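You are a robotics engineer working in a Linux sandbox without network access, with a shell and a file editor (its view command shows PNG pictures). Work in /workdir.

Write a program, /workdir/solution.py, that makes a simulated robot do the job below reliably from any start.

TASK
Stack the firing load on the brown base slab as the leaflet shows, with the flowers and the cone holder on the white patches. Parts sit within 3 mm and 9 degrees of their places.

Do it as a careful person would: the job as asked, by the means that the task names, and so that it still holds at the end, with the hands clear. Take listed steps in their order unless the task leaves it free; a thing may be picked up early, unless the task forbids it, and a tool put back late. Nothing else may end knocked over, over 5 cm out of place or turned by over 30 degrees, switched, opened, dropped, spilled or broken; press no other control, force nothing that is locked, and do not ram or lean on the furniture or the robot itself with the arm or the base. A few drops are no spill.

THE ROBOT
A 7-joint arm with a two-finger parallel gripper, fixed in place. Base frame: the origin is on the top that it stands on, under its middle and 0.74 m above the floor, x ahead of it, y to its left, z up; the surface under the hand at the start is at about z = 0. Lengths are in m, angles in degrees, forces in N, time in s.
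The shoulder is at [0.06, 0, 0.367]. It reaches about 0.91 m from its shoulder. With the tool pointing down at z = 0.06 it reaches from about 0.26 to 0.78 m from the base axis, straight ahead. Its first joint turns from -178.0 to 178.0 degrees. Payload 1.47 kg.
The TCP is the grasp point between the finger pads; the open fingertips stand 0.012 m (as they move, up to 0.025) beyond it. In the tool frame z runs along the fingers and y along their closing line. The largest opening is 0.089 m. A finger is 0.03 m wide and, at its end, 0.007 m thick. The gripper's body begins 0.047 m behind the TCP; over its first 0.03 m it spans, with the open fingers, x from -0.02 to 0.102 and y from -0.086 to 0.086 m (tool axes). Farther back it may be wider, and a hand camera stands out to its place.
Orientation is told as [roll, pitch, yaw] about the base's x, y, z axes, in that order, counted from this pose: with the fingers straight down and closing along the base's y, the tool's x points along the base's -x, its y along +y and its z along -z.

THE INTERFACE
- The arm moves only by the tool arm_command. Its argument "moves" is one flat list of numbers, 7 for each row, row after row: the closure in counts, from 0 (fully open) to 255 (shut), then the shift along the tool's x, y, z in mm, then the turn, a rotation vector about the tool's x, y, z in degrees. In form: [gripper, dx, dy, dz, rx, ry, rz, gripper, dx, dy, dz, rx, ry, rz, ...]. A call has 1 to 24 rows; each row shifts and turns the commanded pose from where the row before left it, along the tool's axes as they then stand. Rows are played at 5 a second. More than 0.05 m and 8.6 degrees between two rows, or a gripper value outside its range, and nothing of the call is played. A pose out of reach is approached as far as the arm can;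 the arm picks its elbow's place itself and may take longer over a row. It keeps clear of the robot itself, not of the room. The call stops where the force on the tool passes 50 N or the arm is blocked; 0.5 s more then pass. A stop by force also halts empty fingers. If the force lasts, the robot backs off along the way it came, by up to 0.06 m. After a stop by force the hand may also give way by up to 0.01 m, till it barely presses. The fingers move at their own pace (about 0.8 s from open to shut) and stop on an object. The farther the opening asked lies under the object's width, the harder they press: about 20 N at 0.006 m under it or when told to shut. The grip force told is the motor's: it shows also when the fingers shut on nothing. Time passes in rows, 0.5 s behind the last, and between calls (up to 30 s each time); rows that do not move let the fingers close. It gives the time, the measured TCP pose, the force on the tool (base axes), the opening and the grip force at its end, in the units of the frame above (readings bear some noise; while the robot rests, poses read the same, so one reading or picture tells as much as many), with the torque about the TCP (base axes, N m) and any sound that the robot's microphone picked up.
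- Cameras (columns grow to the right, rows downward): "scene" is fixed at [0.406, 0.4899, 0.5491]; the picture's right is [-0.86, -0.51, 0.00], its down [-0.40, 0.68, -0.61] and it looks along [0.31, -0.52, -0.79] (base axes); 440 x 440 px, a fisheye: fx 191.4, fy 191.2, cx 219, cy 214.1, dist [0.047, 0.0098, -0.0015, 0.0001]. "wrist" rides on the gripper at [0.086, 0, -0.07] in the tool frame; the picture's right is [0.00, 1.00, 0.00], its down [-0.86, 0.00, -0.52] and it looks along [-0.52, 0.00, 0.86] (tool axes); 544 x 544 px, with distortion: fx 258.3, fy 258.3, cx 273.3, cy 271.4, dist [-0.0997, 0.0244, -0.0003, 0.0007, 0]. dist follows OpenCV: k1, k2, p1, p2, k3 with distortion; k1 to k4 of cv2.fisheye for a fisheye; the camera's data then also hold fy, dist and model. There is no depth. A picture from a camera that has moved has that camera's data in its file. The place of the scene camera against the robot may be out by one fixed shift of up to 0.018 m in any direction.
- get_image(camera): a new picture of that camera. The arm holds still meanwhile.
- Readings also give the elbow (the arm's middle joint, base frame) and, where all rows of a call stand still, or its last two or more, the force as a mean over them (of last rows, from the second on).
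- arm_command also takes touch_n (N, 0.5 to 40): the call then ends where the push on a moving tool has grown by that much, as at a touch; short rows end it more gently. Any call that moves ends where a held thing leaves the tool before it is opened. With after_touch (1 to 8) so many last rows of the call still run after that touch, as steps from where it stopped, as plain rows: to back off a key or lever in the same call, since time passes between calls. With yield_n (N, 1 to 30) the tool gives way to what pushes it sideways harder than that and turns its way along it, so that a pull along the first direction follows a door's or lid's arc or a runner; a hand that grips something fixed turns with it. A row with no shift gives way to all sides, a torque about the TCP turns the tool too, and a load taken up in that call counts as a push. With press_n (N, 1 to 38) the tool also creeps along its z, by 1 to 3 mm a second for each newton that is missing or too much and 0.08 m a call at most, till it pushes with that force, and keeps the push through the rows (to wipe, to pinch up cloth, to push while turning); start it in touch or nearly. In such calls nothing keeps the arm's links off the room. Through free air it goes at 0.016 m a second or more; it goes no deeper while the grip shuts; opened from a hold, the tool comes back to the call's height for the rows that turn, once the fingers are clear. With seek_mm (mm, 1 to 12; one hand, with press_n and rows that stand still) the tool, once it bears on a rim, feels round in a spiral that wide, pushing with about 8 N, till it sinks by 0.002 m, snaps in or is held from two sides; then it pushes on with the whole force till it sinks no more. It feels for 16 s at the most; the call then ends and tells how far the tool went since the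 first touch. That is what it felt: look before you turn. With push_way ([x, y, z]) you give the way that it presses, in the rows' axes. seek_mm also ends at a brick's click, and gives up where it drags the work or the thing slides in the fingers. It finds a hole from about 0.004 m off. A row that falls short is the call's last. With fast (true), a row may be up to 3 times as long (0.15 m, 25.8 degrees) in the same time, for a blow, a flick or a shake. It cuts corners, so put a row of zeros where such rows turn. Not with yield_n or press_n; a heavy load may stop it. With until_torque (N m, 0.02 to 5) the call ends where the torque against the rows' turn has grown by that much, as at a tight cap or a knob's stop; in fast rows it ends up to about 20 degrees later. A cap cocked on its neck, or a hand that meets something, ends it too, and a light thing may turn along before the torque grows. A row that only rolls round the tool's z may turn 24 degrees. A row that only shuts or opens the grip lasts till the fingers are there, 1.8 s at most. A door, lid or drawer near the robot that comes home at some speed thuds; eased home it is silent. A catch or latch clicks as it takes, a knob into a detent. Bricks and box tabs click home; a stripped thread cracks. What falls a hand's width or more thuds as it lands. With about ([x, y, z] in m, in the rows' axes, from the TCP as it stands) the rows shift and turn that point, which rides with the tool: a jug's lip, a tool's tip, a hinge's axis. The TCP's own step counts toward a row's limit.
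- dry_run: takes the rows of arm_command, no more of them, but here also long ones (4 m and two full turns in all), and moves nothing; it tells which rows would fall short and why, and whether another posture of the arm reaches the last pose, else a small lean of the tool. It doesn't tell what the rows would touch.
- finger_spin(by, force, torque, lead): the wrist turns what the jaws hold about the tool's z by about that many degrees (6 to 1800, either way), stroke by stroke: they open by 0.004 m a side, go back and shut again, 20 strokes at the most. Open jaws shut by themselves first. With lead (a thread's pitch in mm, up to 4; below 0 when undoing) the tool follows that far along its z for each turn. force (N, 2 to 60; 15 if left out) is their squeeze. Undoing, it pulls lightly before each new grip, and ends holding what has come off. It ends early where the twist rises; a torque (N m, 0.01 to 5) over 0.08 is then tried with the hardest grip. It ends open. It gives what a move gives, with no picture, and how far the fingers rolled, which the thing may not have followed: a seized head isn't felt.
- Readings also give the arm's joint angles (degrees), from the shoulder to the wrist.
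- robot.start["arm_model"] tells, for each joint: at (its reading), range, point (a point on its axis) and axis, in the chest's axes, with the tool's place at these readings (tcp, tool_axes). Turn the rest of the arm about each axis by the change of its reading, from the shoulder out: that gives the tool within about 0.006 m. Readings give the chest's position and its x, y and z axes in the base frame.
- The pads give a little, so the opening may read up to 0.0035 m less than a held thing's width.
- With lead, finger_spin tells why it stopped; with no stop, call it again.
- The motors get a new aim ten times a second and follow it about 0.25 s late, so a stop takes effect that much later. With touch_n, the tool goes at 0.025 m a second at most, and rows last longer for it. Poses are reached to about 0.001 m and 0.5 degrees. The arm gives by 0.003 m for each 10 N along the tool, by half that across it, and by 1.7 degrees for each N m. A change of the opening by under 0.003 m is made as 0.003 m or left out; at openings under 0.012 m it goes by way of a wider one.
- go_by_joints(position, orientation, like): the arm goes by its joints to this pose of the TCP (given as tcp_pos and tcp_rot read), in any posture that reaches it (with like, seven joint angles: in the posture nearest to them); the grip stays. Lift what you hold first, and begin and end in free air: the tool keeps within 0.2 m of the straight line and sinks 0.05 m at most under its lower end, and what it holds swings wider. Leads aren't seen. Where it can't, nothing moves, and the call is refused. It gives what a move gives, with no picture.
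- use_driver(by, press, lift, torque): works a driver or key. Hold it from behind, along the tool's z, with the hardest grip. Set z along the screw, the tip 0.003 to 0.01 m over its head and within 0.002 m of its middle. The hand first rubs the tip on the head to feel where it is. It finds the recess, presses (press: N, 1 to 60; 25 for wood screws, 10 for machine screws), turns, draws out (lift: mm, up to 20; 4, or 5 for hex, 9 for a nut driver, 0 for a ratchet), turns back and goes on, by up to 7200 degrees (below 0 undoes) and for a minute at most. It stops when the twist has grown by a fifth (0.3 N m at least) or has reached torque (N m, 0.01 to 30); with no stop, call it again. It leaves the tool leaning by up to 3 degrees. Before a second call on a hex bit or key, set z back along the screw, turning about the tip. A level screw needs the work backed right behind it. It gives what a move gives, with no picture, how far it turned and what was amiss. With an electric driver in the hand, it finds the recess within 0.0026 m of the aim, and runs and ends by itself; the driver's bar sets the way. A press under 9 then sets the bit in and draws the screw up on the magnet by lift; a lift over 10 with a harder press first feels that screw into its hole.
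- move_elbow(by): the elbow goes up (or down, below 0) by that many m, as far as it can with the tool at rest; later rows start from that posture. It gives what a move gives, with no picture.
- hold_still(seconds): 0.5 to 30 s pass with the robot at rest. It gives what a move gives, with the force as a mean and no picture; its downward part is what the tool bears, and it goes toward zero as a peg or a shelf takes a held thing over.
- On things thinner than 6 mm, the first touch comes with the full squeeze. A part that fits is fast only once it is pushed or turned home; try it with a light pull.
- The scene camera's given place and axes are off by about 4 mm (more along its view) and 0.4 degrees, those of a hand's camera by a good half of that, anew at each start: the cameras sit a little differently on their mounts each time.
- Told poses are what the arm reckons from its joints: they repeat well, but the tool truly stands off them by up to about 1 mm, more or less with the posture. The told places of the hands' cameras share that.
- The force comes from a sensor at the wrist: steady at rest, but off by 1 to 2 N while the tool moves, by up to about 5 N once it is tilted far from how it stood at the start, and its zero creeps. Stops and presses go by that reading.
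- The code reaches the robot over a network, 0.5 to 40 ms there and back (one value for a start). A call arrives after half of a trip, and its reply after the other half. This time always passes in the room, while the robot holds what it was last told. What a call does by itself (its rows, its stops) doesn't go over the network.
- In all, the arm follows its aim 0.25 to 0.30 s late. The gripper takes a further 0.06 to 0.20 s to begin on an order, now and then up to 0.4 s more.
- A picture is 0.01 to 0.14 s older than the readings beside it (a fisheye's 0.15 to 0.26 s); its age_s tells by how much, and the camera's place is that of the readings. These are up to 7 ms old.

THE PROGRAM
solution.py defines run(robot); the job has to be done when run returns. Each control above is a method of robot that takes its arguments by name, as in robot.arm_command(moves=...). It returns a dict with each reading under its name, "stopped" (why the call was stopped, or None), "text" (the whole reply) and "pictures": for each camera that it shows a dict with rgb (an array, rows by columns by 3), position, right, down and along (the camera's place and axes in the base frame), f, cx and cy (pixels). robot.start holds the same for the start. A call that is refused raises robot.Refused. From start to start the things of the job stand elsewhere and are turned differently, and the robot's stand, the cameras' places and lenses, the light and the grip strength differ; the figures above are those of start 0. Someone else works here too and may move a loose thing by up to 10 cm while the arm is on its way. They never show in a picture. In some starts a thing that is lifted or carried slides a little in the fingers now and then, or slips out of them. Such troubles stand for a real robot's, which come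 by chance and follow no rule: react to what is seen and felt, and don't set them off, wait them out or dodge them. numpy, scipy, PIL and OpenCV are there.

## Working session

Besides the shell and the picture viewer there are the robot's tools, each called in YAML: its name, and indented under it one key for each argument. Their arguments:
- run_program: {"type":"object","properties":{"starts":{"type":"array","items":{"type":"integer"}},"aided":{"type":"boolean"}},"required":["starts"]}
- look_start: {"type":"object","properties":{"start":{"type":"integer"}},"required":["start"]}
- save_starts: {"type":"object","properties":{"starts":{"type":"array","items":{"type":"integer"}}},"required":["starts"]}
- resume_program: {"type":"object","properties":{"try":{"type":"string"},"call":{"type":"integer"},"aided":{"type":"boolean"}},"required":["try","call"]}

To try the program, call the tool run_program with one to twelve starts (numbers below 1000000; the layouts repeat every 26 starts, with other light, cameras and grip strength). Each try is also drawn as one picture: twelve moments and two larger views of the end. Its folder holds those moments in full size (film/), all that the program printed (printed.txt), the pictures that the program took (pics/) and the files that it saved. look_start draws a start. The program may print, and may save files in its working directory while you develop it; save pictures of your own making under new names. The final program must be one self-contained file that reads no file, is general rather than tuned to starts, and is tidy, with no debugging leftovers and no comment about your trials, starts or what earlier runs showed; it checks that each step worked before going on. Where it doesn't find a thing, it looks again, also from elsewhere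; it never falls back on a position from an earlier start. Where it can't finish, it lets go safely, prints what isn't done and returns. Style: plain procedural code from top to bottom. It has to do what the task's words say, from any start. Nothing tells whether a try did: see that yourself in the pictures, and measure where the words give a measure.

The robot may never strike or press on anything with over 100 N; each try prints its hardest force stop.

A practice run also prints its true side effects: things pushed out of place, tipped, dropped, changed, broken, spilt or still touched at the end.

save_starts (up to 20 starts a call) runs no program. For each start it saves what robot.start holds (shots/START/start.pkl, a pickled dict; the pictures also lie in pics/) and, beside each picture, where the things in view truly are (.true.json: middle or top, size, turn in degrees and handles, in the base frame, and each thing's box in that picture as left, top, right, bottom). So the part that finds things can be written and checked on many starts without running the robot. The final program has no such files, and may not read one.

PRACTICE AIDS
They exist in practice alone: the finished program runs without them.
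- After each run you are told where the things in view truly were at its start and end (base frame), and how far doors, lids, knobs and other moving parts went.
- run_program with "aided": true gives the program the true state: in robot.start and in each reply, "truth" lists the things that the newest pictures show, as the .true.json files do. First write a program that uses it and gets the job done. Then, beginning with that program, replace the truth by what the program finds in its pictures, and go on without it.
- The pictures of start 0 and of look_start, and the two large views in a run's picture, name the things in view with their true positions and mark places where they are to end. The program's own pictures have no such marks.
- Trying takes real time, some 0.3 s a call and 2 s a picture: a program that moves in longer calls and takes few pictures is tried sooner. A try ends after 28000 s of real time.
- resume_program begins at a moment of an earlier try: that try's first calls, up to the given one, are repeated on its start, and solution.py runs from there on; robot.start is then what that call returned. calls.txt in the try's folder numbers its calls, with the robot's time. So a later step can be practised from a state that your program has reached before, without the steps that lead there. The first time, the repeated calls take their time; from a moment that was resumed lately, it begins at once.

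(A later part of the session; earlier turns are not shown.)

```bash
cd /workdir; cat dev/p2_vision.py
```

```text
# ------------------------------------------------------------------ pictures

# Each colour runs from its shaded to its lit tone, on a scale where the mat is (100, 100, 100).
PALETTE = {
    'unseen': ((12, 12, 12), (38, 37, 37)),
    'grey': ((56, 54, 52), (122, 122, 122)),
    'white': ((142, 135, 128), (255, 258, 260)),
    'clay': ((76, 63, 43), (220, 200, 163)),
    'table': ((92, 74, 55), (190, 169, 146)),
    'wood': ((75, 55, 35), (160, 125, 92)),
    'brown': ((85, 57, 38), (160, 117, 85)),
    'red': ((55, 24, 17), (160, 90, 71)),
    'pink': ((30, 17, 16), (150, 117, 118)),
    'olive': ((40, 32, 12), (165, 145, 90)),
    'purple': ((14, 10, 18), (120, 105, 146)),
    'green': ((47, 57, 39), (161, 211, 178)),
    'blue': ((46, 52, 60), (151, 189, 243)),
}
LABEL = {name: index for index, name in enumerate(PALETTE)}
IN_SHADE = np.array([LABEL[{'white': 'grey', 'clay': 'table', 'brown': 'wood'}.get(name, name)] for name in PALETTE])
HAND_ROW = 450


def tones(rgb):
    """Two hues and the lightness, each scaled by its usual scatter."""
    mix = np.array([[50, 0, 2], [-50, 40, 2], [0, -40, 2]], np.float32)
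    return np.log(np.asarray(rgb, np.float32) + 6) @ mix


def label_colours(rgb):
    seen = tones(cv2.GaussianBlur(rgb, (0, 0), 0.8))
    distances = []
    for shaded, lit in tones(list(PALETTE.values())):
        span, offset = lit - shaded, seen - shaded
        offset -= np.clip(offset @ (span / (span @ span)), 0, 1)[..., None] * span
        distances.append(np.einsum('ijk,ijk->ij', offset, offset))
    labels = np.argmin(distances, 0).astype(np.uint8)
    labels[HAND_ROW:] = labels[[0, -1]] = labels[:, [0, -1]] = LABEL['unseen']
    return labels


def project(view, points):
    local = (points - view['pose'][:3, 3]) @ view['pose'][:3, :3]
    depth = np.maximum(local[..., 2], 1)
    x, y = local[..., 0] / depth, local[..., 1] / depth
    k1, k2, p1, p2, k3 = view['dist']
    r2 = np.minimum(x * x + y * y, 4)
    radial = 1 + r2 * (k1 + r2 * (k2 + r2 * k3))
    return np.stack([x * radial + 2 * p1 * x * y + p2 * (r2 + 2 * x * x),
                     y * radial + 2 * p2 * x * y + p1 * (r2 + 2 * y * y)], -1) * view['focal'] + view['centre']


def corrected(view, mount):
    """The view with the camera's measured mounting error taken out."""
    return dict(view, pose=view['told'] @ nudge(mount))


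def make_view(picture, mount):
    axes = np.array([picture['right'], picture['down'], picture['along']], float).T
    told = frame(1000 * np.array(picture['position']), Rotation.from_matrix(axes).as_matrix())
    view = dict(rgb=np.asarray(picture['rgb'], np.float32), told=told, dist=picture['dist'],
                focal=np.array([picture['f'], picture['fy']]), centre=np.array([picture['cx'], picture['cy']]))
    return corrected(view, mount)


def mat_colours(view, mat):
    """The colours in which a view shows spots all over the mat, above the fingers."""
    pixels = project(view, carry(mat, grid(np.arange(-410, 411, 10), np.arange(-155, 156, 10), [12])))
    return lookup(view['rgb'], pixels[((pixels > 0) & (pixels < (540, 310))).all(1)])


def develop(view, mat, grey):
    """Balance a view's colours on the mat's grey and label its pixels."""
    spots = mat_colours(view, mat) / grey
    spots = spots[np.ptp(np.log(spots + 0.05), axis=1) < 0.08]
    exposure = np.clip(np.median(spots), 0.75, 1.3) if len(spots) > 40 else 1
    balanced = (view['rgb'] * (100 / exposure / grey)).astype(np.float32)
    view['labels'] = label_colours(balanced)
    view['contrast'] = balanced @ np.array([[2, 0, 0.33], [-2, 2, 0.33], [0, -2, 0.33]], np.float32)
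    return view


def votes(views, points, label):
    """The share of the views that show these points in a colour."""
    labels = np.array([lookup(view['labels'], project(view, points)) for view in views])
    return (labels == label).sum(0) / np.maximum((labels != LABEL['unseen']).sum(0), min(2, len(views)))


# ------------------------------------------------------------------ fitting outlines

def pierces(faces, eye, points):
    """Whether the lines of sight through these points meet a convex piece."""
    slope = (points - eye) @ faces[:, :3].T + 1e-9
    reach = -(faces[:, :3] @ eye + faces[:, 3]) / slope
    return np.where(slope < 0, reach, 0).max(1) < np.where(slope > 0, reach, np.inf).min(1)


def outline(shape, pose, view):
    """Points on a thing's outline in a view, each with its direction, colour label, slack and flatness."""
    camera = np.linalg.inv(pose) @ view['pose']
    found = [np.zeros((0, 9))]
    for part in shape:
        local = (part['corners'] - camera[:3, 3]) @ camera[:3, :3]
        sight = local.mean(0) / np.linalg.norm(local.mean(0))
        if not part['colour'] or sight[2] < 0.2 or (local @ sight).min() < 5:
            continue
        local = local @ Rotation.align_vectors([[0, 0, 1]], [sight])[0].as_matrix().T
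        order = cv2.convexHull((1000 * local[:, :2] / local[:, 2:]).astype(np.float32), returnPoints=False)[:, 0]
        starts = part['corners'][order]
        sides = np.roll(starts, -1, 0) - starts
        lengths = np.linalg.norm(sides, axis=1)
        ends = np.cumsum(lengths)
        along = (np.arange(48) + 0.5) * ends[-1] / 48
        side = np.searchsorted(ends, along)
        ways = sides[side] / lengths[side, None]
        points = starts[side] + ways * (along - ends[side] + lengths[side])[:, None]
        clear = np.ones(len(points), bool)
        for other in shape:
            if other is not part and other['colour'] == part['colour'] and not (part['flat'] or other['flat']):
                clear &= ~pierces(other['faces'], camera[:3, 3], points)
        traits = [LABEL[part['colour']], part['slack'], part['flat']]
        found.append(np.c_[points, ways, np.tile(traits, (48, 1))][clear])
    return np.vstack(found)


def match_outline(shape, pose, view, reach):
    """Seek the picture's edges within reach (mm) of the outline; also count the points in sight."""
    samples = outline(shape, pose, view)
    points = carry(pose, samples[:, :3])
    pixels = project(view, points)
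    in_sight = lookup(view['labels'], pixels) != LABEL['unseen']
    if not in_sight.any():
        return None
    samples, points, pixels = samples[in_sight], points[in_sight], pixels[in_sight]
    ways = project(view, points + 0.1 * samples[:, 3:6] @ pose[:3, :3].T) - pixels
    ways /= np.linalg.norm(ways, axis=1, keepdims=True) + 1e-9
    outward = ways[:, ::-1] * (1, -1)
    scale = view['focal'][0] / np.linalg.norm(points - view['pose'][:3, 3], axis=1)
    window = np.clip((reach + 2 * samples[:, 7]) * scale, 1.5, 25)
    steps = np.arange(-np.ceil(window.max()) - 3, np.ceil(window.max()) + 3.1, 0.5)
    lines = pixels[:, None] + steps[:, None] * outward[:, None]
    profile = sum(cv2.remap(view['contrast'], (lines + shift * ways[:, None]).astype(np.float32), None,
                            cv2.INTER_LINEAR, borderMode=cv2.BORDER_REPLICATE) for shift in (-1, 0, 1)) / 3
    slope = np.linalg.norm(gaussian_filter1d(profile, 1.6, axis=1, order=1), axis=2)
    labels = lookup(view['labels'], lines)
    own = np.maximum(labels == samples[:, 6:7], 0.5 * (labels == IN_SHADE[samples[:, 6:7].astype(int)]))
    inner, outer = np.maximum(own[:, :-12], own[:, 2:-10]), own[:, 12:]
    distinct = np.where(outer < inner, 1, 0.3)
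    before, peak, after = slope[:, 5:-7], slope[:, 6:-6], slope[:, 7:-5]
    steps = steps[6:-6]
    merit = (peak * (peak >= before) * (peak > after) * inner * distinct
             * (labels[:, 12:] != LABEL['unseen']) * np.maximum(1 - (steps / window[:, None]) ** 4, 0))
    best = (np.arange(len(samples)), merit.argmax(1))
    offset = steps[best[1]] + 0.25 * (before - after)[best] / np.minimum((before - 2 * peak + after)[best], -1e-6)
    hit = merit[best] > 0.8
    firm = samples[:, 7] == 0
    worth = firm * inner[best] * np.maximum(distinct[best], samples[:, 8])
    return dict(points=samples[hit, :3], edges=(pixels + offset[:, None] * outward)[hit], outward=outward[hit],
                spread=(0.35 + (reach / 6 + samples[:, 7]) * scale)[hit], worth=worth[hit], in_sight=firm.sum())


def misses(match, pose, view):
    offsets = project(view, carry(pose, match['points'])) - match['edges']
    return (offsets * match['outward']).sum(1) / match['spread']


def solve(errors, values, play):
    """Robust Gauss-Newton steps; play is how far each value is expected to lie from zero."""
    free = np.flatnonzero(play)
    for _ in range(3):
        now = errors(values)
        slopes = np.array([errors(values + 0.01 * np.eye(len(values))[i]) - now for i in free]).T / 0.01
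        weighted = slopes.T / (1 + now ** 2)
        values[free] -= np.linalg.solve(weighted @ slopes + np.diag(play[free] ** -2.0),
                                        weighted @ now + values[free] / play[free] ** 2)
    return values


def fit(thing, views, play=(20, 20, 0, 0, 0, 20), pivot=None, reaches=(8, 4, 1.5, 1)):
    """The thing moved onto its outline in the views, within play about a pivot.

    Its support is the share of the outline that the pictures bear out.
    """
    pivot = frame(middle(thing)) if pivot is None else pivot
    shape, held = showing(thing), np.linalg.inv(pivot) @ thing['pose']
    change = np.zeros(6)
    for reach in reaches:
        pairs = [(match_outline(shape, pivot @ nudge(change) @ held, view, reach), view) for view in views]
        pairs = [(match, view) for match, view in pairs if match]
        if not pairs:
            return dict(thing, support=0)

        def errors(values):
            moved = pivot @ nudge(values) @ held
            return np.concatenate([misses(match, moved, view) for match, view in pairs])
        change = solve(errors, change, np.array(play, float))
    borne_out = (abs(errors(change)) < 1.5) * np.concatenate([match['worth'] for match, _ in pairs])
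    support = borne_out.sum() / max(sum(match['in_sight'] for match, _ in pairs), 12)
    return dict(thing, pose=pivot @ nudge(change) @ held, support=support)


def calibrate(slab, views):
    """The camera's mounting error that makes all views agree on the slab."""
    def sights(values):
        return [(slab['pose'] @ nudge(values[6:]), corrected(view, values[:6])) for view in views]

    def errors(values):
        return np.concatenate([misses(match, *sight) for match, sight in zip(matches, sights(values)) if match])

    values = np.zeros(12)
    for reach in (10, 5, 2, 1):
        matches = [match_outline(SHAPES['slab'], *sight, reach) for sight in sights(values)]
        values = solve(errors, values, np.array([4, 4, 4, 0.5, 0.5, 0.5, 20, 20, 0.3, 0.2, 0.2, 10]))
    return values[:6]


# ------------------------------------------------------------------ finding things

def find_mat(views):
    """The grey mat's pose, or None; which of its long sides faces the leaflet stays open."""
    plane = grid(np.arange(-400, 1200, 10), np.arange(-1100, 1100, 10), [12]).reshape(160, 220, 3)
    casts = np.array([0, 0.07, 0.14, 0.21])
    grey, seen = np.zeros((2, 160, 220, len(casts)), np.float32)
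    for view in views:
        pixels = project(view, plane)
        colours = lookup(view['rgb'], pixels) + 6
        lightness = colours.mean(-1, keepdims=True)
        visible = ((pixels > 0) & (pixels < (543, HAND_ROW))).all(-1, keepdims=True) & (lightness > 60)
        grey += visible * (abs(np.log(colours[..., :1] / colours[..., 2:]) - casts) < 0.07) * (lightness < 170)
        seen += visible
    greyness = grey / np.maximum(seen, 1)
    best, pose = 0.3, None
    for angle in range(0, 180, 2):
        u, v, _ = abs(grid(np.arange(-500, 501, 10), np.arange(-500, 501, 10), [0]) @ turn('z', angle)).T
        inside, rim = (u < 420) & (v < 165), (u < 445) & (v < 190)
        pattern = inside / inside.sum() - (rim & ~inside) / (rim & ~inside).sum()
        score = cv2.filter2D(greyness, -1, pattern.reshape(101, 101), borderType=cv2.BORDER_CONSTANT).max(-1)
        if score.max() > best:
            best, pose = score.max(), frame(plane.reshape(-1, 3)[score.argmax()] * (1, 1, 0), turn('z', angle))
    return pose


def mat_grey(views, mat):
    spots = np.vstack([mat_colours(view, mat) for view in views])
    warmth = (spots[:, 0] + 6) / (spots[:, 2] + 6)
    return np.median(spots[warmth < np.median(warmth)], 0)


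def find_leaflet(views, mat):
    """The mat with its y toward the leaflet behind one of its long sides, and that leaflet; or None."""
    inside = grid(np.linspace(-200, 200, 9), [0], np.linspace(10, 287, 5)) @ LEAFLET_LEAN.T
    beside = grid([-220, 220], [0], np.linspace(10, 287, 12)) @ LEAFLET_LEAN.T
    places = grid(np.arange(-200, 201, 5), [180, 190, 200], [0])
    mats = mat @ frame(rotation=turn('z', [0, 180]))
    poses = mats[:, None] @ frame(places)
    score = (votes(views, carry(poses, inside), LABEL['white']).mean(-1)
             - votes(views, carry(poses, beside), LABEL['white']).mean(-1))
    side, place = np.unravel_index(score.argmax(), score.shape)
    if score.max() < 0.2:
        return None
    leaflet = fit(dict(kind='leaflet', pose=poses[side, place]), views, reaches=(15, 8, 4))
    return [dict(kind='mat', pose=mats[side]), leaflet]


# Per family: the turns about the upright that look different, the heights at which its
# colour is sought, and its tilt when it lies on its side.
LOOKS = {
    'slab': (range(0, 360, 8), [18], None),
    'board': (range(0, 360, 8), [9], None),
    'holder': (range(0, 360, 10), [12], None),
    'prop': ([0], [24, 36, 48], 90),
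    'flower': ([0], [20], 70),
    'cone': (range(0, 120, 20), [15, 28], 90),
}


def footprint_pattern(kind, attitude, cell):
    """A filter that answers to a thing's colour where it covers the ground, and to none around it."""
    reach = int(np.abs(carry(attitude, corners_of(kind))[:, :2]).max() / cell) + 4
    own, covered = np.zeros((2, 2 * reach + 1, 2 * reach + 1), np.uint8)
    for part in SHAPES[kind]:
        if part['colour']:
            cells = carry(attitude, part['corners'] * (0.9, 0.9, 1))[:, :2] / cell + reach
            paint(own, cells, int(part['colour'] == SHAPES[kind][0]['colour']))
            paint(covered, cells, 1)
    other = cv2.dilate(covered, np.ones((7, 7))) - own
    return own / own.sum() - 0.8 * other / other.sum()


def resting(kind, rotation):
    """The pose with this rotation in which a thing rests on z = 0, its middle over the origin."""
    corners = corners_of(kind)
    shift = -rotation @ (0, 0, corners[:, 2].max() / 2)
    shift[2] = -(corners @ rotation.T)[:, 2].min()
    return frame(shift, rotation)


def guesses(kind, views, mat, known):
    """The poses on or beside the mat in which the views' colours suggest a thing of this kind."""
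    cell = 3
    spots = carry(mat, grid(np.arange(-300, 331, cell), np.arange(-600, 661, cell), [0])[:, [1, 0, 2]])
    spots = spots.reshape(211, 421, 3)
    spots[..., 2] = height_at(ground_map(known), spots) + (RAIL if kind == 'board' else 0)
    colour = SHAPES[kind][0]['colour']
    taken = [thing for thing in known if thing['kind'] == 'robot'
             or any(part['colour'] == colour for part in SHAPES[thing['kind']])]
    vacant = height_at(cv2.dilate(height_map(taken), np.ones((3, 3))), spots) == 0
    yaws, levels, lying_tilt = LOOKS[family(kind)]
    ways = [(turn('z', yaws), levels)]
    if lying_tilt:
        ways.append((turn('z', range(0, 360, 20)) @ turn('x', lying_tilt), [min(levels[0], 14)]))
    for rotations, levels in ways:
        shares = np.min([votes(views, spots + (0, 0, level), LABEL[colour]) for level in levels], 0) ** 2 * vacant
        attitudes = [resting(kind, rotation) for rotation in rotations]
        scores = np.array([cv2.filter2D(shares, -1, footprint_pattern(kind, attitude, cell)) for attitude in attitudes])
        peaks = scores.max(0)
        for _ in range(14 if family(kind) == 'prop' else 3):
            row, column = np.unravel_index(peaks.argmax(), peaks.shape)
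            if peaks[row, column] < 0.12:
                break
            cv2.circle(peaks, (int(column), int(row)), 25 if kind in FLAT else 6, 0, -1)
            for index in np.flatnonzero(scores[:, row, column] >= 0.85 * scores[:, row, column].max()):
                yield dict(kind=kind, pose=frame(spots[row, column], mat[:3, :3]) @ attitudes[index])
    if family(kind) == 'cone':
        yield from (dict(kind=kind, pose=mat @ frame(socket), sunk=RACK_DEPTH) for socket in RACK)


def upright(thing):
    return tilt(thing['pose']) < 20


def likelihood(thing):
    """How well a fitted thing is borne out, counting that most things stand upright."""
    return thing['support'] + 0.1 * upright(thing)


def overlap(thing, other):
    gap = middle(thing) - middle(other)
    if thing['kind'] == other['kind'] == 'board':
        return np.hypot(*gap[:2]) < 100 and abs(gap[2]) < 20
    return other['kind'] not in FLAT and np.hypot(*gap[:2]) < 21 and abs(gap[2]) < 40


def find_things(kinds, views, mat, known):
    """The likeliest things of these kinds, one for each entry, that stand apart from the known ones."""
    kinds, found = list(kinds), []
    for group in (['slab'], ['board'], sorted(set(LOAD) - {'board'})):
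        sightings = [fit(guess, views, play=(10, 10, 0, 0, 0, 20), reaches=(10, 5, 2.5))
                     for kind in group if kind in kinds for guess in guesses(kind, views, mat, known + found)]
        for thing in sorted(sightings, key=likelihood, reverse=True):
            if (thing['kind'] in kinds and likelihood(thing) > 0.4
                    and not any(overlap(thing, other) for other in known + found)):
                kinds.remove(thing['kind'])
                found.append(thing)
    return found
```

```bash
cd /workdir; cat dev/p3_arm.py dev/p4_look.py
```

```text
# ------------------------------------------------------------------ the arm and the hand

DOWN = np.diag([-1.0, 1, -1])
LINKS = np.array([(60, 0, 367), (0, 0, 0), (0, 0, 293), (52.5, 0, 0), (-77.5, 0, 342.5), (0, 0, 0), (-76, 0, 97)])
JOINT_LOW, JOINT_HIGH = np.array([(-170, -110, -170, 25, -170, -90, -360), (170, 112, 170, 175, 170, 172, 360)])
CAMERA = np.array([86, 0, -70])
OPEN = 89


def attitude(yaw, pitch):
    """The tool's rotation; a pitch above 0 lowers the camera's side of the hand."""
    return turn('z', yaw) @ turn('y', -np.asarray(pitch)) @ DOWN


def chain(joints):
    """The tool's poses for rows of joint angles, and each joint's place and axis."""
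    place, rotation, places, axes = np.zeros((len(joints), 3)), np.eye(3)[None], [], []
    for link, axis, angles in zip(LINKS, 'zyzyzyz', joints.T):
        place = place + rotation @ link
        rotation = rotation @ turn(axis, angles)
        places.append(place)
        axes.append(rotation[..., 'xyz'.index(axis)])
    return frame(place + 150 * rotation[..., 2], rotation * (-1, -1, 1)), np.stack(places, 1), np.stack(axes, 1)


def postures(poses, like=None):
    """Joint angles for tool poses, with the elbow up or like the given ones, and whether they reach them."""
    joints = np.tile([0.0, 35, 0, 80, 0, 63, 0] if like is None else like, (len(poses), 1))
    if like is None:
        joints[:, 0] = bearing(poses[:, :3, 3] - LINKS[0])
        joints[:, 6] = wrapped(joints[:, 0] - heading(poses) + 180)
    swivel = joints[:, 2].copy()
    for settling in np.arange(45) >= 33:
        tools, places, axes = chain(joints)
        twist = Rotation.from_matrix(poses[:, :3, :3] @ tools[:, :3, :3].swapaxes(1, 2)).as_rotvec()
        error = np.c_[poses[:, :3, 3] - tools[:, :3, 3], 300 * twist]
        slopes = np.radians(np.concatenate([np.cross(axes, tools[:, None, :3, 3] - places), 300 * axes], 2))
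        drift = np.outer(0 if settling else 0.3 * (swivel - joints[:, 2]), np.eye(7)[2])[..., None]
        step = drift + slopes @ np.linalg.solve(slopes.swapaxes(1, 2) @ slopes + (0.03 if settling else 0.3) * np.eye(6),
                                                error[..., None] - slopes.swapaxes(1, 2) @ drift)
        step = step[..., 0] / np.maximum(abs(step).max(1) / 17, 1)
        joints = np.clip(joints + step, JOINT_LOW, JOINT_HIGH)
    joints[:, 6] = wrapped(joints[:, 6])
    return joints, np.linalg.norm(error, axis=1) < 0.5


def fingertip(opening):
    """How far the fingers stand out beyond the TCP."""
    return np.sqrt(55 ** 2 - (opening / 2 - 9) ** 2) - 30


def shell(low, high, spacing=13):
    points = grid(*[np.linspace(a, b, int((b - a) / spacing) + 2) for a, b in zip(low, high)])
    return points[((points == low) | (points == high)).any(1)]


HAND_BODY = np.vstack([shell((-20, -40, -77), (20, 40, -47)), shell((-38, -52, -150), (38, 52, -77), 20),
                       shell((60, -24, -110), (118, 24, -57)), shell((20, -20, -130), (90, 20, -85), 20),
                       shell((-66, -22, -125), (-25, 22, -77))])
ARM_GIRTH = 62 * np.r_[ring(1, 0, corners=8), ring(0.7, -0.7, corners=8), [(0, 0, -1)]]


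def finger_points(opening, closed):
    """Points on the fingers, which sweep from an opening in to a closed width."""
    x, back, depth, side = grid([-15, -5, 5, 15], [0, 8, 17, 29, 41, 50, 60, 70], [0, 0.5, 1], [-1, 1]).T
    y = closed / 2 + depth * ((opening - closed) / 2 + np.interp(back, (16, 17, 41, 70), (7.5, 11.5, 12, 41)))
    return np.c_[x, side * y, fingertip(closed) - back]


def arm_points(joints, riding):
    """Points on the forearm and the hand, lowered by a margin, and the points that ride with the tool."""
    tools, places, _ = chain(joints)
    forearm = places[:, 3:4] + np.linspace(0.3, 1, 5)[:, None] * (places[:, 5:6] - places[:, 3:4])
    spine = np.concatenate([forearm, places[:, 6:], carry(tools, [(0, 0, -190)])], 1)
    arm = (spine[:, :, None] + ARM_GIRTH).reshape(len(joints), -1, 3)
    return np.concatenate([arm - (0, 0, 8), carry(tools, HAND_BODY) - (0, 0, 6), carry(tools, riding)], 1)


def widened(heights, margin):
    return cv2.dilate(heights, cv2.getStructuringElement(cv2.MORPH_ELLIPSE, (2 * margin // CELL + 1,) * 2))


def is_clear(heights, points):
    return (points[..., 2] > height_at(heights, points)).all(-1)


def awkwardness(poses, obstacles, fingers):
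    """How near tool poses bring the arm to its limits and to obstacles; infinite where they won't do."""
    joints, reached = postures(poses.reshape(-1, 4, 4))
    cost = np.where(reached & (abs(joints[:, 6]) < 168), 0, np.inf)
    cost += np.maximum(abs(joints[:, 6]) - 140, 0) / 2 + np.maximum(abs(joints[:, 3] - 101) - 56, 0) * 2
    heights, points = height_map(obstacles), arm_points(joints, fingers)
    for margin, price in ((0, np.inf), (2, 60), (4, 30), (6, 15), (10, 8), (14, 4), (20, 2)):
        cost[~is_clear(widened(heights, margin), points)] += price
    return cost.reshape(poses.shape[:-2])


# ------------------------------------------------------------------ moving

def require(condition, trouble):
    if not condition:
        raise RuntimeError(trouble)


def note(job, reading):
    """Take in the robot's reply, and notice when the hand has lost what it held."""
    rotation = Rotation.from_euler('xyz', reading['tcp_rot'], degrees=True).as_matrix() @ DOWN
    job.update(tool=frame(1000 * np.array(reading['tcp_pos']), rotation), width=1000 * reading['width'],
               joints=np.array(reading['joint angles'], float), stopped=reading.get('stopped'))
    held = job['held']
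    if held and (job['width'] < held['width'] / 3 or 'left' in (job['stopped'] or '')):
        job['held'] = None
        raise RuntimeError(f"the {held['kind']} slipped out of the fingers")


def set_opening(job, opening):
    job['grip'] = round(255 * (1 - opening / OPEN))
    note(job, job['robot'].arm_command(moves=[job['grip'], 0, 0, 0, 0, 0, 0]))


def glide(job, goal, step=45, share=1, **options):
    """Move the tool straight toward a pose; tells whether something stopped it."""
    start = job['tool']
    shift = share * (goal[:3, 3] - start[:3, 3]) @ start[:3, :3]
    twist = share * Rotation.from_matrix(start[:3, :3].T @ goal[:3, :3]).as_rotvec(degrees=True)
    count = int(max(np.linalg.norm(shift) / step, np.linalg.norm(twist) / 8)) + 1
    rows = np.array([[job['grip'], *shift @ nudge(np.r_[0, 0, 0, twist * row / count])[:3, :3] / count, *twist / count]
                     for row in range(count)])
    for first in range(0, count, 24):
        note(job, job['robot'].arm_command(moves=rows[first:first + 24].ravel().tolist(), **options))
        if job['stopped']:
            return True
    return False


def distance(pose, other):
    return np.linalg.norm(pose[:3, 3] - other[:3, 3])


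def reach_for(job, goal, **options):
    stopped = glide(job, goal, **options)
    require(not stopped and distance(job['tool'], goal) < 6, 'the hand did not get where it was sent')


def settle(job, goal):
    """Take out the last error of a move."""
    for _ in range(4):
        if distance(job['tool'], goal) > 0.4:
            glide(job, goal, share=0.7)


def travel(job, goal):
    """Go up as far as needed, across by the joints, and down to a pose."""
    riding = finger_points(job['width'], job['width'])
    if job['held']:
        corners = corners_of(job['held']['kind'])
        riding = np.r_[riding, carry(np.linalg.inv(job['held']['grasp']), shell(corners.min(0), corners.max(0), 25))]
    heights = np.maximum(widened(height_map(job['things']), 24), 90) + 24
    lifts = np.maximum(np.arange(100, 520, 20)[:, None] - (job['tool'][2, 3], goal[2, 3]), 0)
    starts, ends = frame(lifts[:, :1] * (0, 0, 1)) @ job['tool'], frame(lifts[:, 1:] * (0, 0, 1)) @ goal
    for start, end, first, start_reached, last, end_reached in zip(starts, ends, *postures(starts, job['joints']),
                                                                   *postures(ends)):
        if start_reached and end_reached and is_clear(heights, arm_points(np.linspace(first, last, 50), riding)).all():
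            break
    else:
        raise RuntimeError('there is no clear way for the arm')
    if distance(start, job['tool']) > 1:
        reach_for(job, start)
    orientation = Rotation.from_matrix(end[:3, :3] @ DOWN).as_euler('xyz', degrees=True)
    note(job, job['robot'].go_by_joints(position=(end[:3, 3] / 1000).tolist(), orientation=orientation.tolist(),
                                        like=last.tolist()))
    require(not job['stopped'], 'the arm was stopped on its way')
    if distance(end, goal) > 1:
        reach_for(job, goal)


# ------------------------------------------------------------------ looking

def snap(job):
    view = make_view(job['robot'].get_image(camera='wrist')['pictures']['wrist'], job['mount'])
    return develop(view, job['mat'], job['grey']) if job['grey'] is not None else view


def look_at(job, point, stand_off, yaw, pitch):
    """A picture of a point, with the hand as near to this yaw and pitch as it can safely be."""
    turns = grid(np.arange(-180, 180, 15), np.arange(-50, 45, 9))
    rotations = attitude(yaw + turns[:, 0], turns[:, 1])
    poses = frame(point - rotations @ (CAMERA + stand_off * turn('y', -14)[:, 2]), rotations)
    cost = abs(turns[:, 0]) / 3 + abs(turns[:, 1] - pitch)
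    cost += 3 * awkwardness(poses, job['things'], finger_points(OPEN, OPEN) + (0, 0, 20))
    for index in np.argsort(cost)[:4]:
        require(np.isfinite(cost[index]), 'there is no place to look from')
        try:
            travel(job, poses[index])
            return snap(job)
        except job['robot'].Refused:
            continue
    raise RuntimeError('there is no way to a place to look from')


def find_workplace(job):
    """Sweep the table from high up till the mat and the leaflet are found."""
    job['things'], job['grey'], views = [dict(kind='robot', pose=np.eye(4))], None, []
    reach_for(job, raised(job['tool'], 440 - job['tool'][2, 3]))
    for sweep in ((50, 0, -50), (-80, -25, 25, 80)):
        for azimuth in sweep:
            travel(job, frame(turn('z', azimuth) @ (500, 0, 460) + (60, 0, 0), attitude(azimuth + 180, -18)))
            views.append(snap(job))
        mat = find_mat(views)
        if mat is not None:
            grey = mat_grey(views, mat)
            fixtures = find_leaflet([develop(view, mat, grey) for view in views], mat)
            if fixtures:
                fixtures[0] = fit(fixtures[0], views, reaches=(15, 8, 4, 2))
                job.update(things=job['things'] + fixtures, mat=fixtures[0]['pose'], grey=grey)
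                return views
    raise RuntimeError('the mat and the leaflet are not to be seen')


def measure_mount(job, slab):
    """Turn the camera round over the slab to learn how it sits on the hand."""
    views, (x, y, _) = [], slab['pose'][:3, 3]
    for turned in (-135, -45, 45, 135):
        travel(job, frame((x, y, 140), attitude(bearing(slab['pose'][:3, 3] - LINKS[0]) + 180 + turned, 0)))
        views.append(snap(job))
    mount = calibrate(slab, views)
    seen = fit(slab, [corrected(view, mount) for view in views])
    require(seen['support'] > 0.5, 'the slab is not where it was seen')
    job['mount'], slab['pose'] = mount, seen['pose']


def rests_on(thing, base):
    return 'base' in thing and (thing['base'] is base or rests_on(thing['base'], base))


def apart_from(job, thing):
    return [other for other in job['things'] if other is not thing and not rests_on(other, thing)]


def update(job, thing, pose):
    """Give a thing a new pose, and let what stands on it follow."""
    change = pose @ np.linalg.inv(thing['pose'])
    for other in job['things']:
        if other is thing or rests_on(other, thing):
            other['pose'] = change @ other['pose']


def is_loose(thing):
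    return thing['kind'] in LOAD and 'base' not in thing


def survey(job):
    """Find the slab and all that is not yet on it; look from more places while something is missing."""
    tours = ([(-250, 0), (-50, -70), (80, 80), (220, -90), (420, -30), (310, 150)],
             [(480, 120), (250, 240), (480, -140), (150, -120), (-100, 120), (-400, -60)])
    known = [thing for thing in job['things'] if not is_loose(thing)]
    wanted = ['slab'] + LOAD
    for thing in known:
        if thing['kind'] in wanted:
            wanted.remove(thing['kind'])
    views = []
    for side, tour in zip((90, 0), tours):
        views += [look_at(job, carry(job['mat'], [(*spot, 12)])[0], 370, heading(job['mat']) + side, -14)
                  for spot in tour]
        found = find_things(wanted, views, job['mat'], known)
        job['things'] = known + found
        if len(found) == len(wanted):
            break


def study(job, thing):
    """Look at a thing closely from three sides to see how it rests."""
    facing = bearing(thing['pose'][:3, 3] - LINKS[0]) + 180
    views = [look_at(job, middle(thing), 190, facing + turned, 22) for turned in (-110, 0, 110)]
    found = find_things([thing['kind']], views, job['mat'], apart_from(job, thing))
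    require(found, f"the {thing['kind']} is not where it was seen")
    lean = 0 if upright(found[0]) else 8
    thing.update(fit(found[0], views, play=(4, 4, lean / 4, lean, lean, 5), reaches=(4, 2, 1)), studied=True)
```

```bash
cd /workdir; cat dev/p5_job.py
```

```text
# ------------------------------------------------------------------ planning a transfer

# Per kind or family, standing upright: the opening for the approach, the least width in the grip,
# the heights that the lowest finger corner may have, the heights between which the pads hold, the step
# between the grip's possible turns, the step between turns that are alike, and how deep it goes into its seat.
GRIPS = {
    'flower': dict(opening=62, width=38, lows=(2.5, 11.5), band=(17, 27), turns=15, symmetry=15, seat=0),
    'holder': dict(opening=36, width=26, lows=(2.5,), band=(2, 14), turns=180, symmetry=360, seat=0),
    'cone': dict(opening=26, width=14, lows=(14.5,), band=(14, 26), turns=60, symmetry=120, seat=SOCKET_DEPTH),
    'tall prop': dict(opening=38, width=25, lows=(43,), band=(43, 70), turns=15, symmetry=15, seat=9),
    'short prop': dict(opening=38, width=25, lows=(25,), band=(25, 52), turns=15, symmetry=15, seat=9),
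    'board': dict(opening=35, width=24, lows=(-4,), band=(0, 9), turns=180, symmetry=360, seat=18),
}
BOARD_BAR = -2.75
PITCHES = np.arange(-66, 49, 6)


def grip_of(thing):
    return GRIPS.get(thing['kind']) or GRIPS[family(thing['kind'])]


def fingers_for(thing):
    return finger_points(grip_of(thing)['opening'], grip_of(thing)['width'])


def pinch(rotations, width, centre, band, low):
    """Tool poses with the lowest finger corner at low, and the pads' part within band of a point centred on it."""
    pad = carry(frame(rotation=rotations), grid(np.arange(-15, 16), [0], fingertip(width) - np.arange(37)))
    heights = low - pad[..., 2].min(-1)
    touching = (abs(pad[..., 2] + heights[..., None] - centre[2]) < band)[..., None] + 1e-9
    places = centre - (pad * touching).sum(-2) / touching.sum(-2)
    places[..., 2] = heights
    return frame(places, rotations)


def grasp_poses(thing):
    """Tool poses that grip a thing across its axis, by variant, yaw and pitch, and each variant's price."""
    grip, pose = grip_of(thing), thing['pose']
    centre, foot = carry(pose, [(0, BOARD_BAR * (thing['kind'] == 'board'), np.mean(grip['band'])), (0, 0, 10)])
    if not upright(thing):
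        rotations = attitude(bearing(pose[:3, 2]) + np.array([[0], [180]]), PITCHES)
        ground = carry(pose, corners_of(thing['kind']))[:, 2].min()
        return np.array([pinch(rotations, grip['width'], at, 4, ground + 1.5) for at in (centre, foot)]), [0, 25]
    yaws = np.arange(0, 360, grip['turns'])[:, None]
    variants = grid(grip['lows'], (0, -4, 4, -8, 8) if thing['kind'] == 'board' else [0])
    poses = np.array([pinch(attitude(heading(pose) + skew + yaws, PITCHES), grip['width'], centre,
                            np.ptp(grip['band']) / 2, pose[2, 3] + low) for low, skew in variants])
    if family(thing['kind']) == 'cone':  # between a flat side and the edge opposite, which is twice as far out
        poses[..., :3, 3] += poses[..., :3, 1] * (2.33 * np.cos(np.radians(3 * yaws)))[..., None]
    return poses, abs(variants - variants[0]) @ (1.5, 3)


def lean_cost(poses):
    return (180 - tilt(poses)) / 3


def grasp_options(job, thing):
    """The tool's poses in a thing's frame in which it can be picked up, and their costs."""
    poses, prices = grasp_poses(thing)
    cost = awkwardness(poses, apart_from(job, thing), fingers_for(thing)) + lean_cost(poses)
    cost += np.reshape(prices, (-1, 1, 1))
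    for failed in job['failed']:
        cost += 40 * np.exp(-np.linalg.norm(((poses - failed) * (100, 100, 100, 1))[..., :3, :], axis=(-2, -1)) / 30)
    usable = np.isfinite(cost)
    if grip_of(thing)['symmetry'] == 15 and upright(thing):
        usable &= (cost == cost.min((0, 1))) & (cost < cost.min() + 40)
    return np.linalg.inv(thing['pose']) @ poses[usable], cost[usable]


def best_transfer(job, thing, options, targets, prices=0):
    """The cheapest of the grasps and target poses as (cost, grasp, index of the target)."""
    grasps, cost = options
    if not len(grasps):
        return np.inf, None, None
    poses = targets @ grasps[:, None]
    cost = cost[:, None] + prices + lean_cost(poses) + awkwardness(poses, apart_from(job, thing), fingers_for(thing))
    grasp, target = np.unravel_index(cost.argmin(), cost.shape)
    return cost.min(), grasps[grasp], target


def free_spots(job, thing):
    """The roomiest few spots on the mat within easy reach; for a board, the vacant rails."""
    if thing['kind'] == 'board':
        spots = carry(job['mat'], RAILS)
        return spots[height_at(height_map(job['things']), spots) == 12]
    room = cv2.distanceTransform((height_map(apart_from(job, thing)) == 12).astype(np.uint8), cv2.DIST_L2, 5) * CELL
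    spots = carry(job['mat'], grid(np.arange(-400, 401, 10), np.arange(-150, 151, 10), [12]))
    merit = np.minimum(height_at(room, spots), 80) - abs(np.hypot(*(spots - LINKS[0])[:, :2].T) - 480) / 10
    merit[height_at(room, spots) < np.abs(corners_of(thing['kind'])[:, :2]).max() + 15] = -np.inf
    chosen = []
    while len(chosen) < 5 and np.isfinite(merit.max()):
        chosen.append(spots[merit.argmax()])
        merit[np.linalg.norm(spots - chosen[-1], axis=1) < 60] = -np.inf
    return np.array(chosen).reshape(-1, 3)


def in_the_way(job, thing):
    """The loose neighbour that makes a thing hard to pick up and is easier to pick up itself, if any."""
    def cost(thing, without=None):
        return grasp_options(dict(job, things=apart_from(job, without)), thing)[1].min(initial=1000)

    now = cost(thing)
    near = [other for other in apart_from(job, thing) if now > 50 and is_loose(other) and other['kind'] != 'board'
            and distance(other['pose'], thing['pose']) < 180]
    savings = [now - cost(thing, other) - cost(other) for other in near]
    return near[np.argmax(savings)] if max(savings, default=0) > 25 else None


def plan_set_down(job, thing, options):
    """A grasp and a pose on the mat: upright if it can be, else lying so that it can be stood up next."""
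    spots = free_spots(job, thing)
    require(len(spots), f"there is no free spot for the {thing['kind']}")
    yaws = heading(job['mat']) + np.arange(0, 360, 180 if thing['kind'] == 'board' else 30)
    turns = frame(spots[:, None], turn('z', yaws)).reshape(-1, 4, 4)
    cost, grasp, index = best_transfer(job, thing, options, turns)
    if cost < 120 or upright(thing):
        require(np.isfinite(cost), f"the {thing['kind']} cannot be set down")
        return grasp, turns[index]
    lying = turns @ resting(thing['kind'], thing['pose'][:3, :3])
    head_first = np.array([grasp_poses(dict(thing, pose=pose))[0][0, 0, 2] for pose in lying])
    prices = awkwardness(head_first, apart_from(job, thing), fingers_for(thing))
    cost, grasp, index = best_transfer(job, thing, options, lying, prices)
    require(np.isfinite(cost), f"the {thing['kind']} cannot be picked up")
    return grasp, lying[index]


# ------------------------------------------------------------------ picking and placing

def refit(thing, views, shift=4):
    """A resting thing as close views show it; round ones keep their yaw."""
    spin = 0 if thing['kind'] in LOAD and grip_of(thing)['symmetry'] == 15 and upright(thing) else shift / 2
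    return fit(thing, views, play=(shift, shift, 0, 0, 0, spin), reaches=(1.5 * shift, 3, 1.5, 1))


def pick(job, thing, grasp):
    grip = grip_of(thing)
    job['failed'].append(thing['pose'] @ grasp)
    set_opening(job, grip['opening'])
    travel(job, raised(thing['pose'] @ grasp, 65))
    seen = refit(thing, [snap(job)])
    require(seen['support'] > 0.3, f"the {thing['kind']} is not where it was seen")
    update(job, thing, seen['pose'])
    goal = thing['pose'] @ grasp
    settle(job, raised(goal, 65))
    reach_for(job, goal, step=6, touch_n=5)
    settle(job, goal)
    shortfall = np.linalg.inv(goal) @ job['tool'][:, 3]
    if thing['kind'] == 'board':  # gripped askew, it turns to lie flat on the pads
        grasp = frame(rotation=turn('z', -wrapped(2 * heading(grasp)) / 2)) @ grasp
    set_opening(job, 0)
    require(grip['width'] - 5 < job['width'] < grip['opening'] - 6, f"the fingers missed the {thing['kind']}")
    job['failed'].pop()
    job['things'] = apart_from(job, thing)
    thing.pop('sunk', None)
    thing.update(grasp=grasp @ frame(shortfall[:3] * (1, 0, 1)), width=job['width'])
    job['held'] = thing
    reach_for(job, raised(job['tool'], 30) if upright(thing) else job['tool'] @ frame((0, 0, -30)), step=15)


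def measure_grasp(job, view):
    """Find how the held thing sits in the fingers now, for it may have shifted or slid."""
    thing = job['held']
    thing['pose'] = job['tool'] @ np.linalg.inv(thing['grasp'])
    pivot = frame(carry(job['tool'], [(0, 0, 12)])[0], turn('z', heading(job['tool'])))
    play = (3, 3, 0, 0, 0, 0) if thing['kind'] in FLOWERS else (0.5, 0.3, 5, 0, 2, 0)
    fits = [fit(dict(thing, pose=raised(thing['pose'], -slide)), [view], play, pivot, reaches=(4, 2, 1))
            for slide in (0, 6, 12, 18, 24)]
    seen = max(fits, key=lambda seen: seen['support'] + 0.15 * (seen is fits[0]))
    if seen['support'] > 0.3:
        thing['grasp'] = np.linalg.inv(seen['pose']) @ job['tool']


def lower(job, goal, force):
    """Feel down to a little under a pose; gives how far above it the hand was stopped."""
    glide(job, raised(goal, -6), step=3, touch_n=force)
    return job['tool'][2, 3] - goal[2, 3]


def seat(job, goal, depth):
    """Put the held thing down, depth into its seat; where it lands on the rim, try a little to each side."""
    force = 8 if job['held']['kind'] == 'board' else 4
    sides = np.r_[[(0, 0, 0)], ring(1.5, 0, corners=6), ring(3, 0, corners=8)] @ turn('z', heading(goal) + 90).T
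    for side in sides:
        aim = frame(side) @ goal
        reach_for(job, raised(aim, depth + 5), step=10)
        settle(job, raised(aim, depth + 5))
        gap = lower(job, aim, force)
        if 1.5 < gap < depth - 2.5:
            gap = lower(job, raised(job['tool'], -gap), 2 * force)
        if gap < 2.5 or not depth:
            return
        reach_for(job, raised(job['tool'], depth + 5 - gap), step=10)
    raise RuntimeError(f"the {job['held']['kind']} did not go into its seat")


def release(job):
    thing, job['held'] = job['held'], None
    thing.update(pose=job['tool'] @ np.linalg.inv(thing['grasp']), studied=upright(thing))
    job['things'].append(thing)
    set_opening(job, grip_of(thing)['opening'])
    reach_for(job, raised(job['tool'], 50), step=15)


def set_down(job, target):
    """Put the held thing on the mat."""
    thing = job['held']
    travel(job, raised(target @ thing['grasp'], 35))
    measure_grasp(job, snap(job))
    seat(job, target @ thing['grasp'], 0)
    release(job)
    thing.update(pose=target, studied=False)


def let_go(job):
    """Free the hand: what it holds goes on the mat, or else straight down till it touches."""
    thing = job['held']
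    try:
        if thing:
            set_down(job, plan_set_down(job, dict(thing, pose=np.eye(4)), (thing['grasp'][None], np.zeros(1)))[1])
    except (RuntimeError, job['robot'].Refused):
        if job['held']:
            job['held'] = None
            glide(job, raised(job['tool'], -job['tool'][2, 3]), step=5, touch_n=6)
    if job['grip'] == 255:
        set_opening(job, job['width'] + 14)
    glide(job, raised(job['tool'], max(280 - job['tool'][2, 3], 0)), step=25)


# ------------------------------------------------------------------ the job

# The leaflet's steps: what goes where on which base.
STEPS = ([('rose', 'slab', (55, 28, 18)), ('holder', 'slab', (0, -42.5, 18))]
         + [(f'{colour} cone', 'holder', (*socket, 4)) for colour, socket in zip(('green', 'white', 'blue'), SOCKETS)]
         + [('tall prop', 'slab', (*pin, 18)) for pin in PINS]
         + [('board', 'slab', (0, 0, 88)), ('dahlia', 'board', (-54.3, 18.4, 9)), ('peony', 'board', (54.3, 18.4, 9))]
         + [('short prop', 'board', (*pin, 9)) for pin in PINS]
         + [('board', 'board', (0, 0, 61))])


def base_of(job, step):
    return next(thing for thing in job['things'] if thing['kind'] == step[1] and not is_loose(thing))


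def steps_left(job):
    return [step for step in STEPS if not any(thing.get('step') == step for thing in job['things'])]


def misplacement(thing, base, step):
    """How far a thing's farthest corner is off its place."""
    error = np.linalg.inv(base['pose'] @ frame(step[2])) @ thing['pose']
    twist = abs(wrapped(heading(error))) if grip_of(thing)['symmetry'] == 360 else 0
    return np.linalg.norm(error[:3, 3]) + twist / 3


def put_in_place(job, thing, base, step, spin):
    """Carry the held thing to its place, seat it, and see whether it sits well."""
    depth = grip_of(thing)['seat']
    travel(job, raised(base['pose'] @ frame(step[2]) @ spin @ thing['grasp'], depth + 30))
    view = snap(job)
    measure_grasp(job, view)
    if thing['kind'] != 'board':
        seen = refit(base, [view], 2)
        require(seen['support'] > 0.2, f"the {base['kind']} is not where it was seen")
        update(job, base, seen['pose'])
    seat(job, base['pose'] @ frame(step[2]) @ spin @ thing['grasp'], depth)
    release(job)
    thing.update(pose=base['pose'] @ frame(step[2]) @ spin, sunk=SOCKET_DEPTH * (base['kind'] == 'holder'))
    view = snap(job)
    seen, seen_base = refit(thing, [view]), refit(base, [view], 2)
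    require(seen['support'] > 0.25, f"the {thing['kind']} is not where it was put")
    update(job, base, seen_base['pose'])
    thing.update(pose=seen['pose'], tries=thing.get('tries', 0) + 1)
    if depth or misplacement(thing, base, step) < 0.8 + 0.4 * thing['tries']:
        thing.update(base=base, step=step)


def advance(job, step):
    """Bring a thing of the step's kind to its place, or first to where it can be picked up well."""
    base = base_of(job, step)
    loose = [thing for thing in job['things'] if thing['kind'] == step[0] and is_loose(thing)]
    require(loose, f'no {step[0]} is to be seen')
    angles = np.arange(0, 360, grip_of(loose[0])['symmetry'])
    spins = frame(rotation=turn('z', angles))
    prices = 10 * (angles > 0) * (len(angles) == 3)
    plans = [(*best_transfer(job, thing, grasp_options(job, thing), base['pose'] @ frame(step[2]) @ spins, prices), thing)
             for thing in loose if upright(thing)]
    # The harder board goes first, while the load is still low; of the props, the easiest.
    plans = sorted((plan for plan in plans if np.isfinite(plan[0])), key=lambda plan: plan[0], reverse=step[0] == 'board')
    cost, grasp, index, thing = plans[0] if plans else (np.inf, None, None, loose[0])
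    neighbour = in_the_way(job, thing)
    if neighbour:
        thing, cost = neighbour, np.inf
    if not thing.get('studied') and (thing['kind'] in FLOWERS or not upright(thing)):
        study(job, thing)
    elif np.isfinite(cost):
        pick(job, thing, grasp)
        put_in_place(job, thing, base, step, spins[index])
    else:
        grasp, target = plan_set_down(job, thing, grasp_options(job, thing))
        pick(job, thing, grasp)
        set_down(job, target)


def run(robot):
    job = dict(robot=robot, held=None, grip=0, grey=None, mount=np.zeros(6), failed=[], things=[])
    note(job, robot.start)
    for _ in range(12):
        try:
            if job['grey'] is None:
                find_workplace(job)
            survey(job)
            if not job['mount'].any():
                measure_mount(job, base_of(job, STEPS[0]))
            while steps_left(job):
                advance(job, steps_left(job)[0])
            break
        except (RuntimeError, robot.Refused) as trouble:
            print('Setback:', trouble)
            let_go(job)
    let_go(job)
    for kind, base, _ in steps_left(job):
        print(f'Not done: the {kind} is not in its place on the {base}.')
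```

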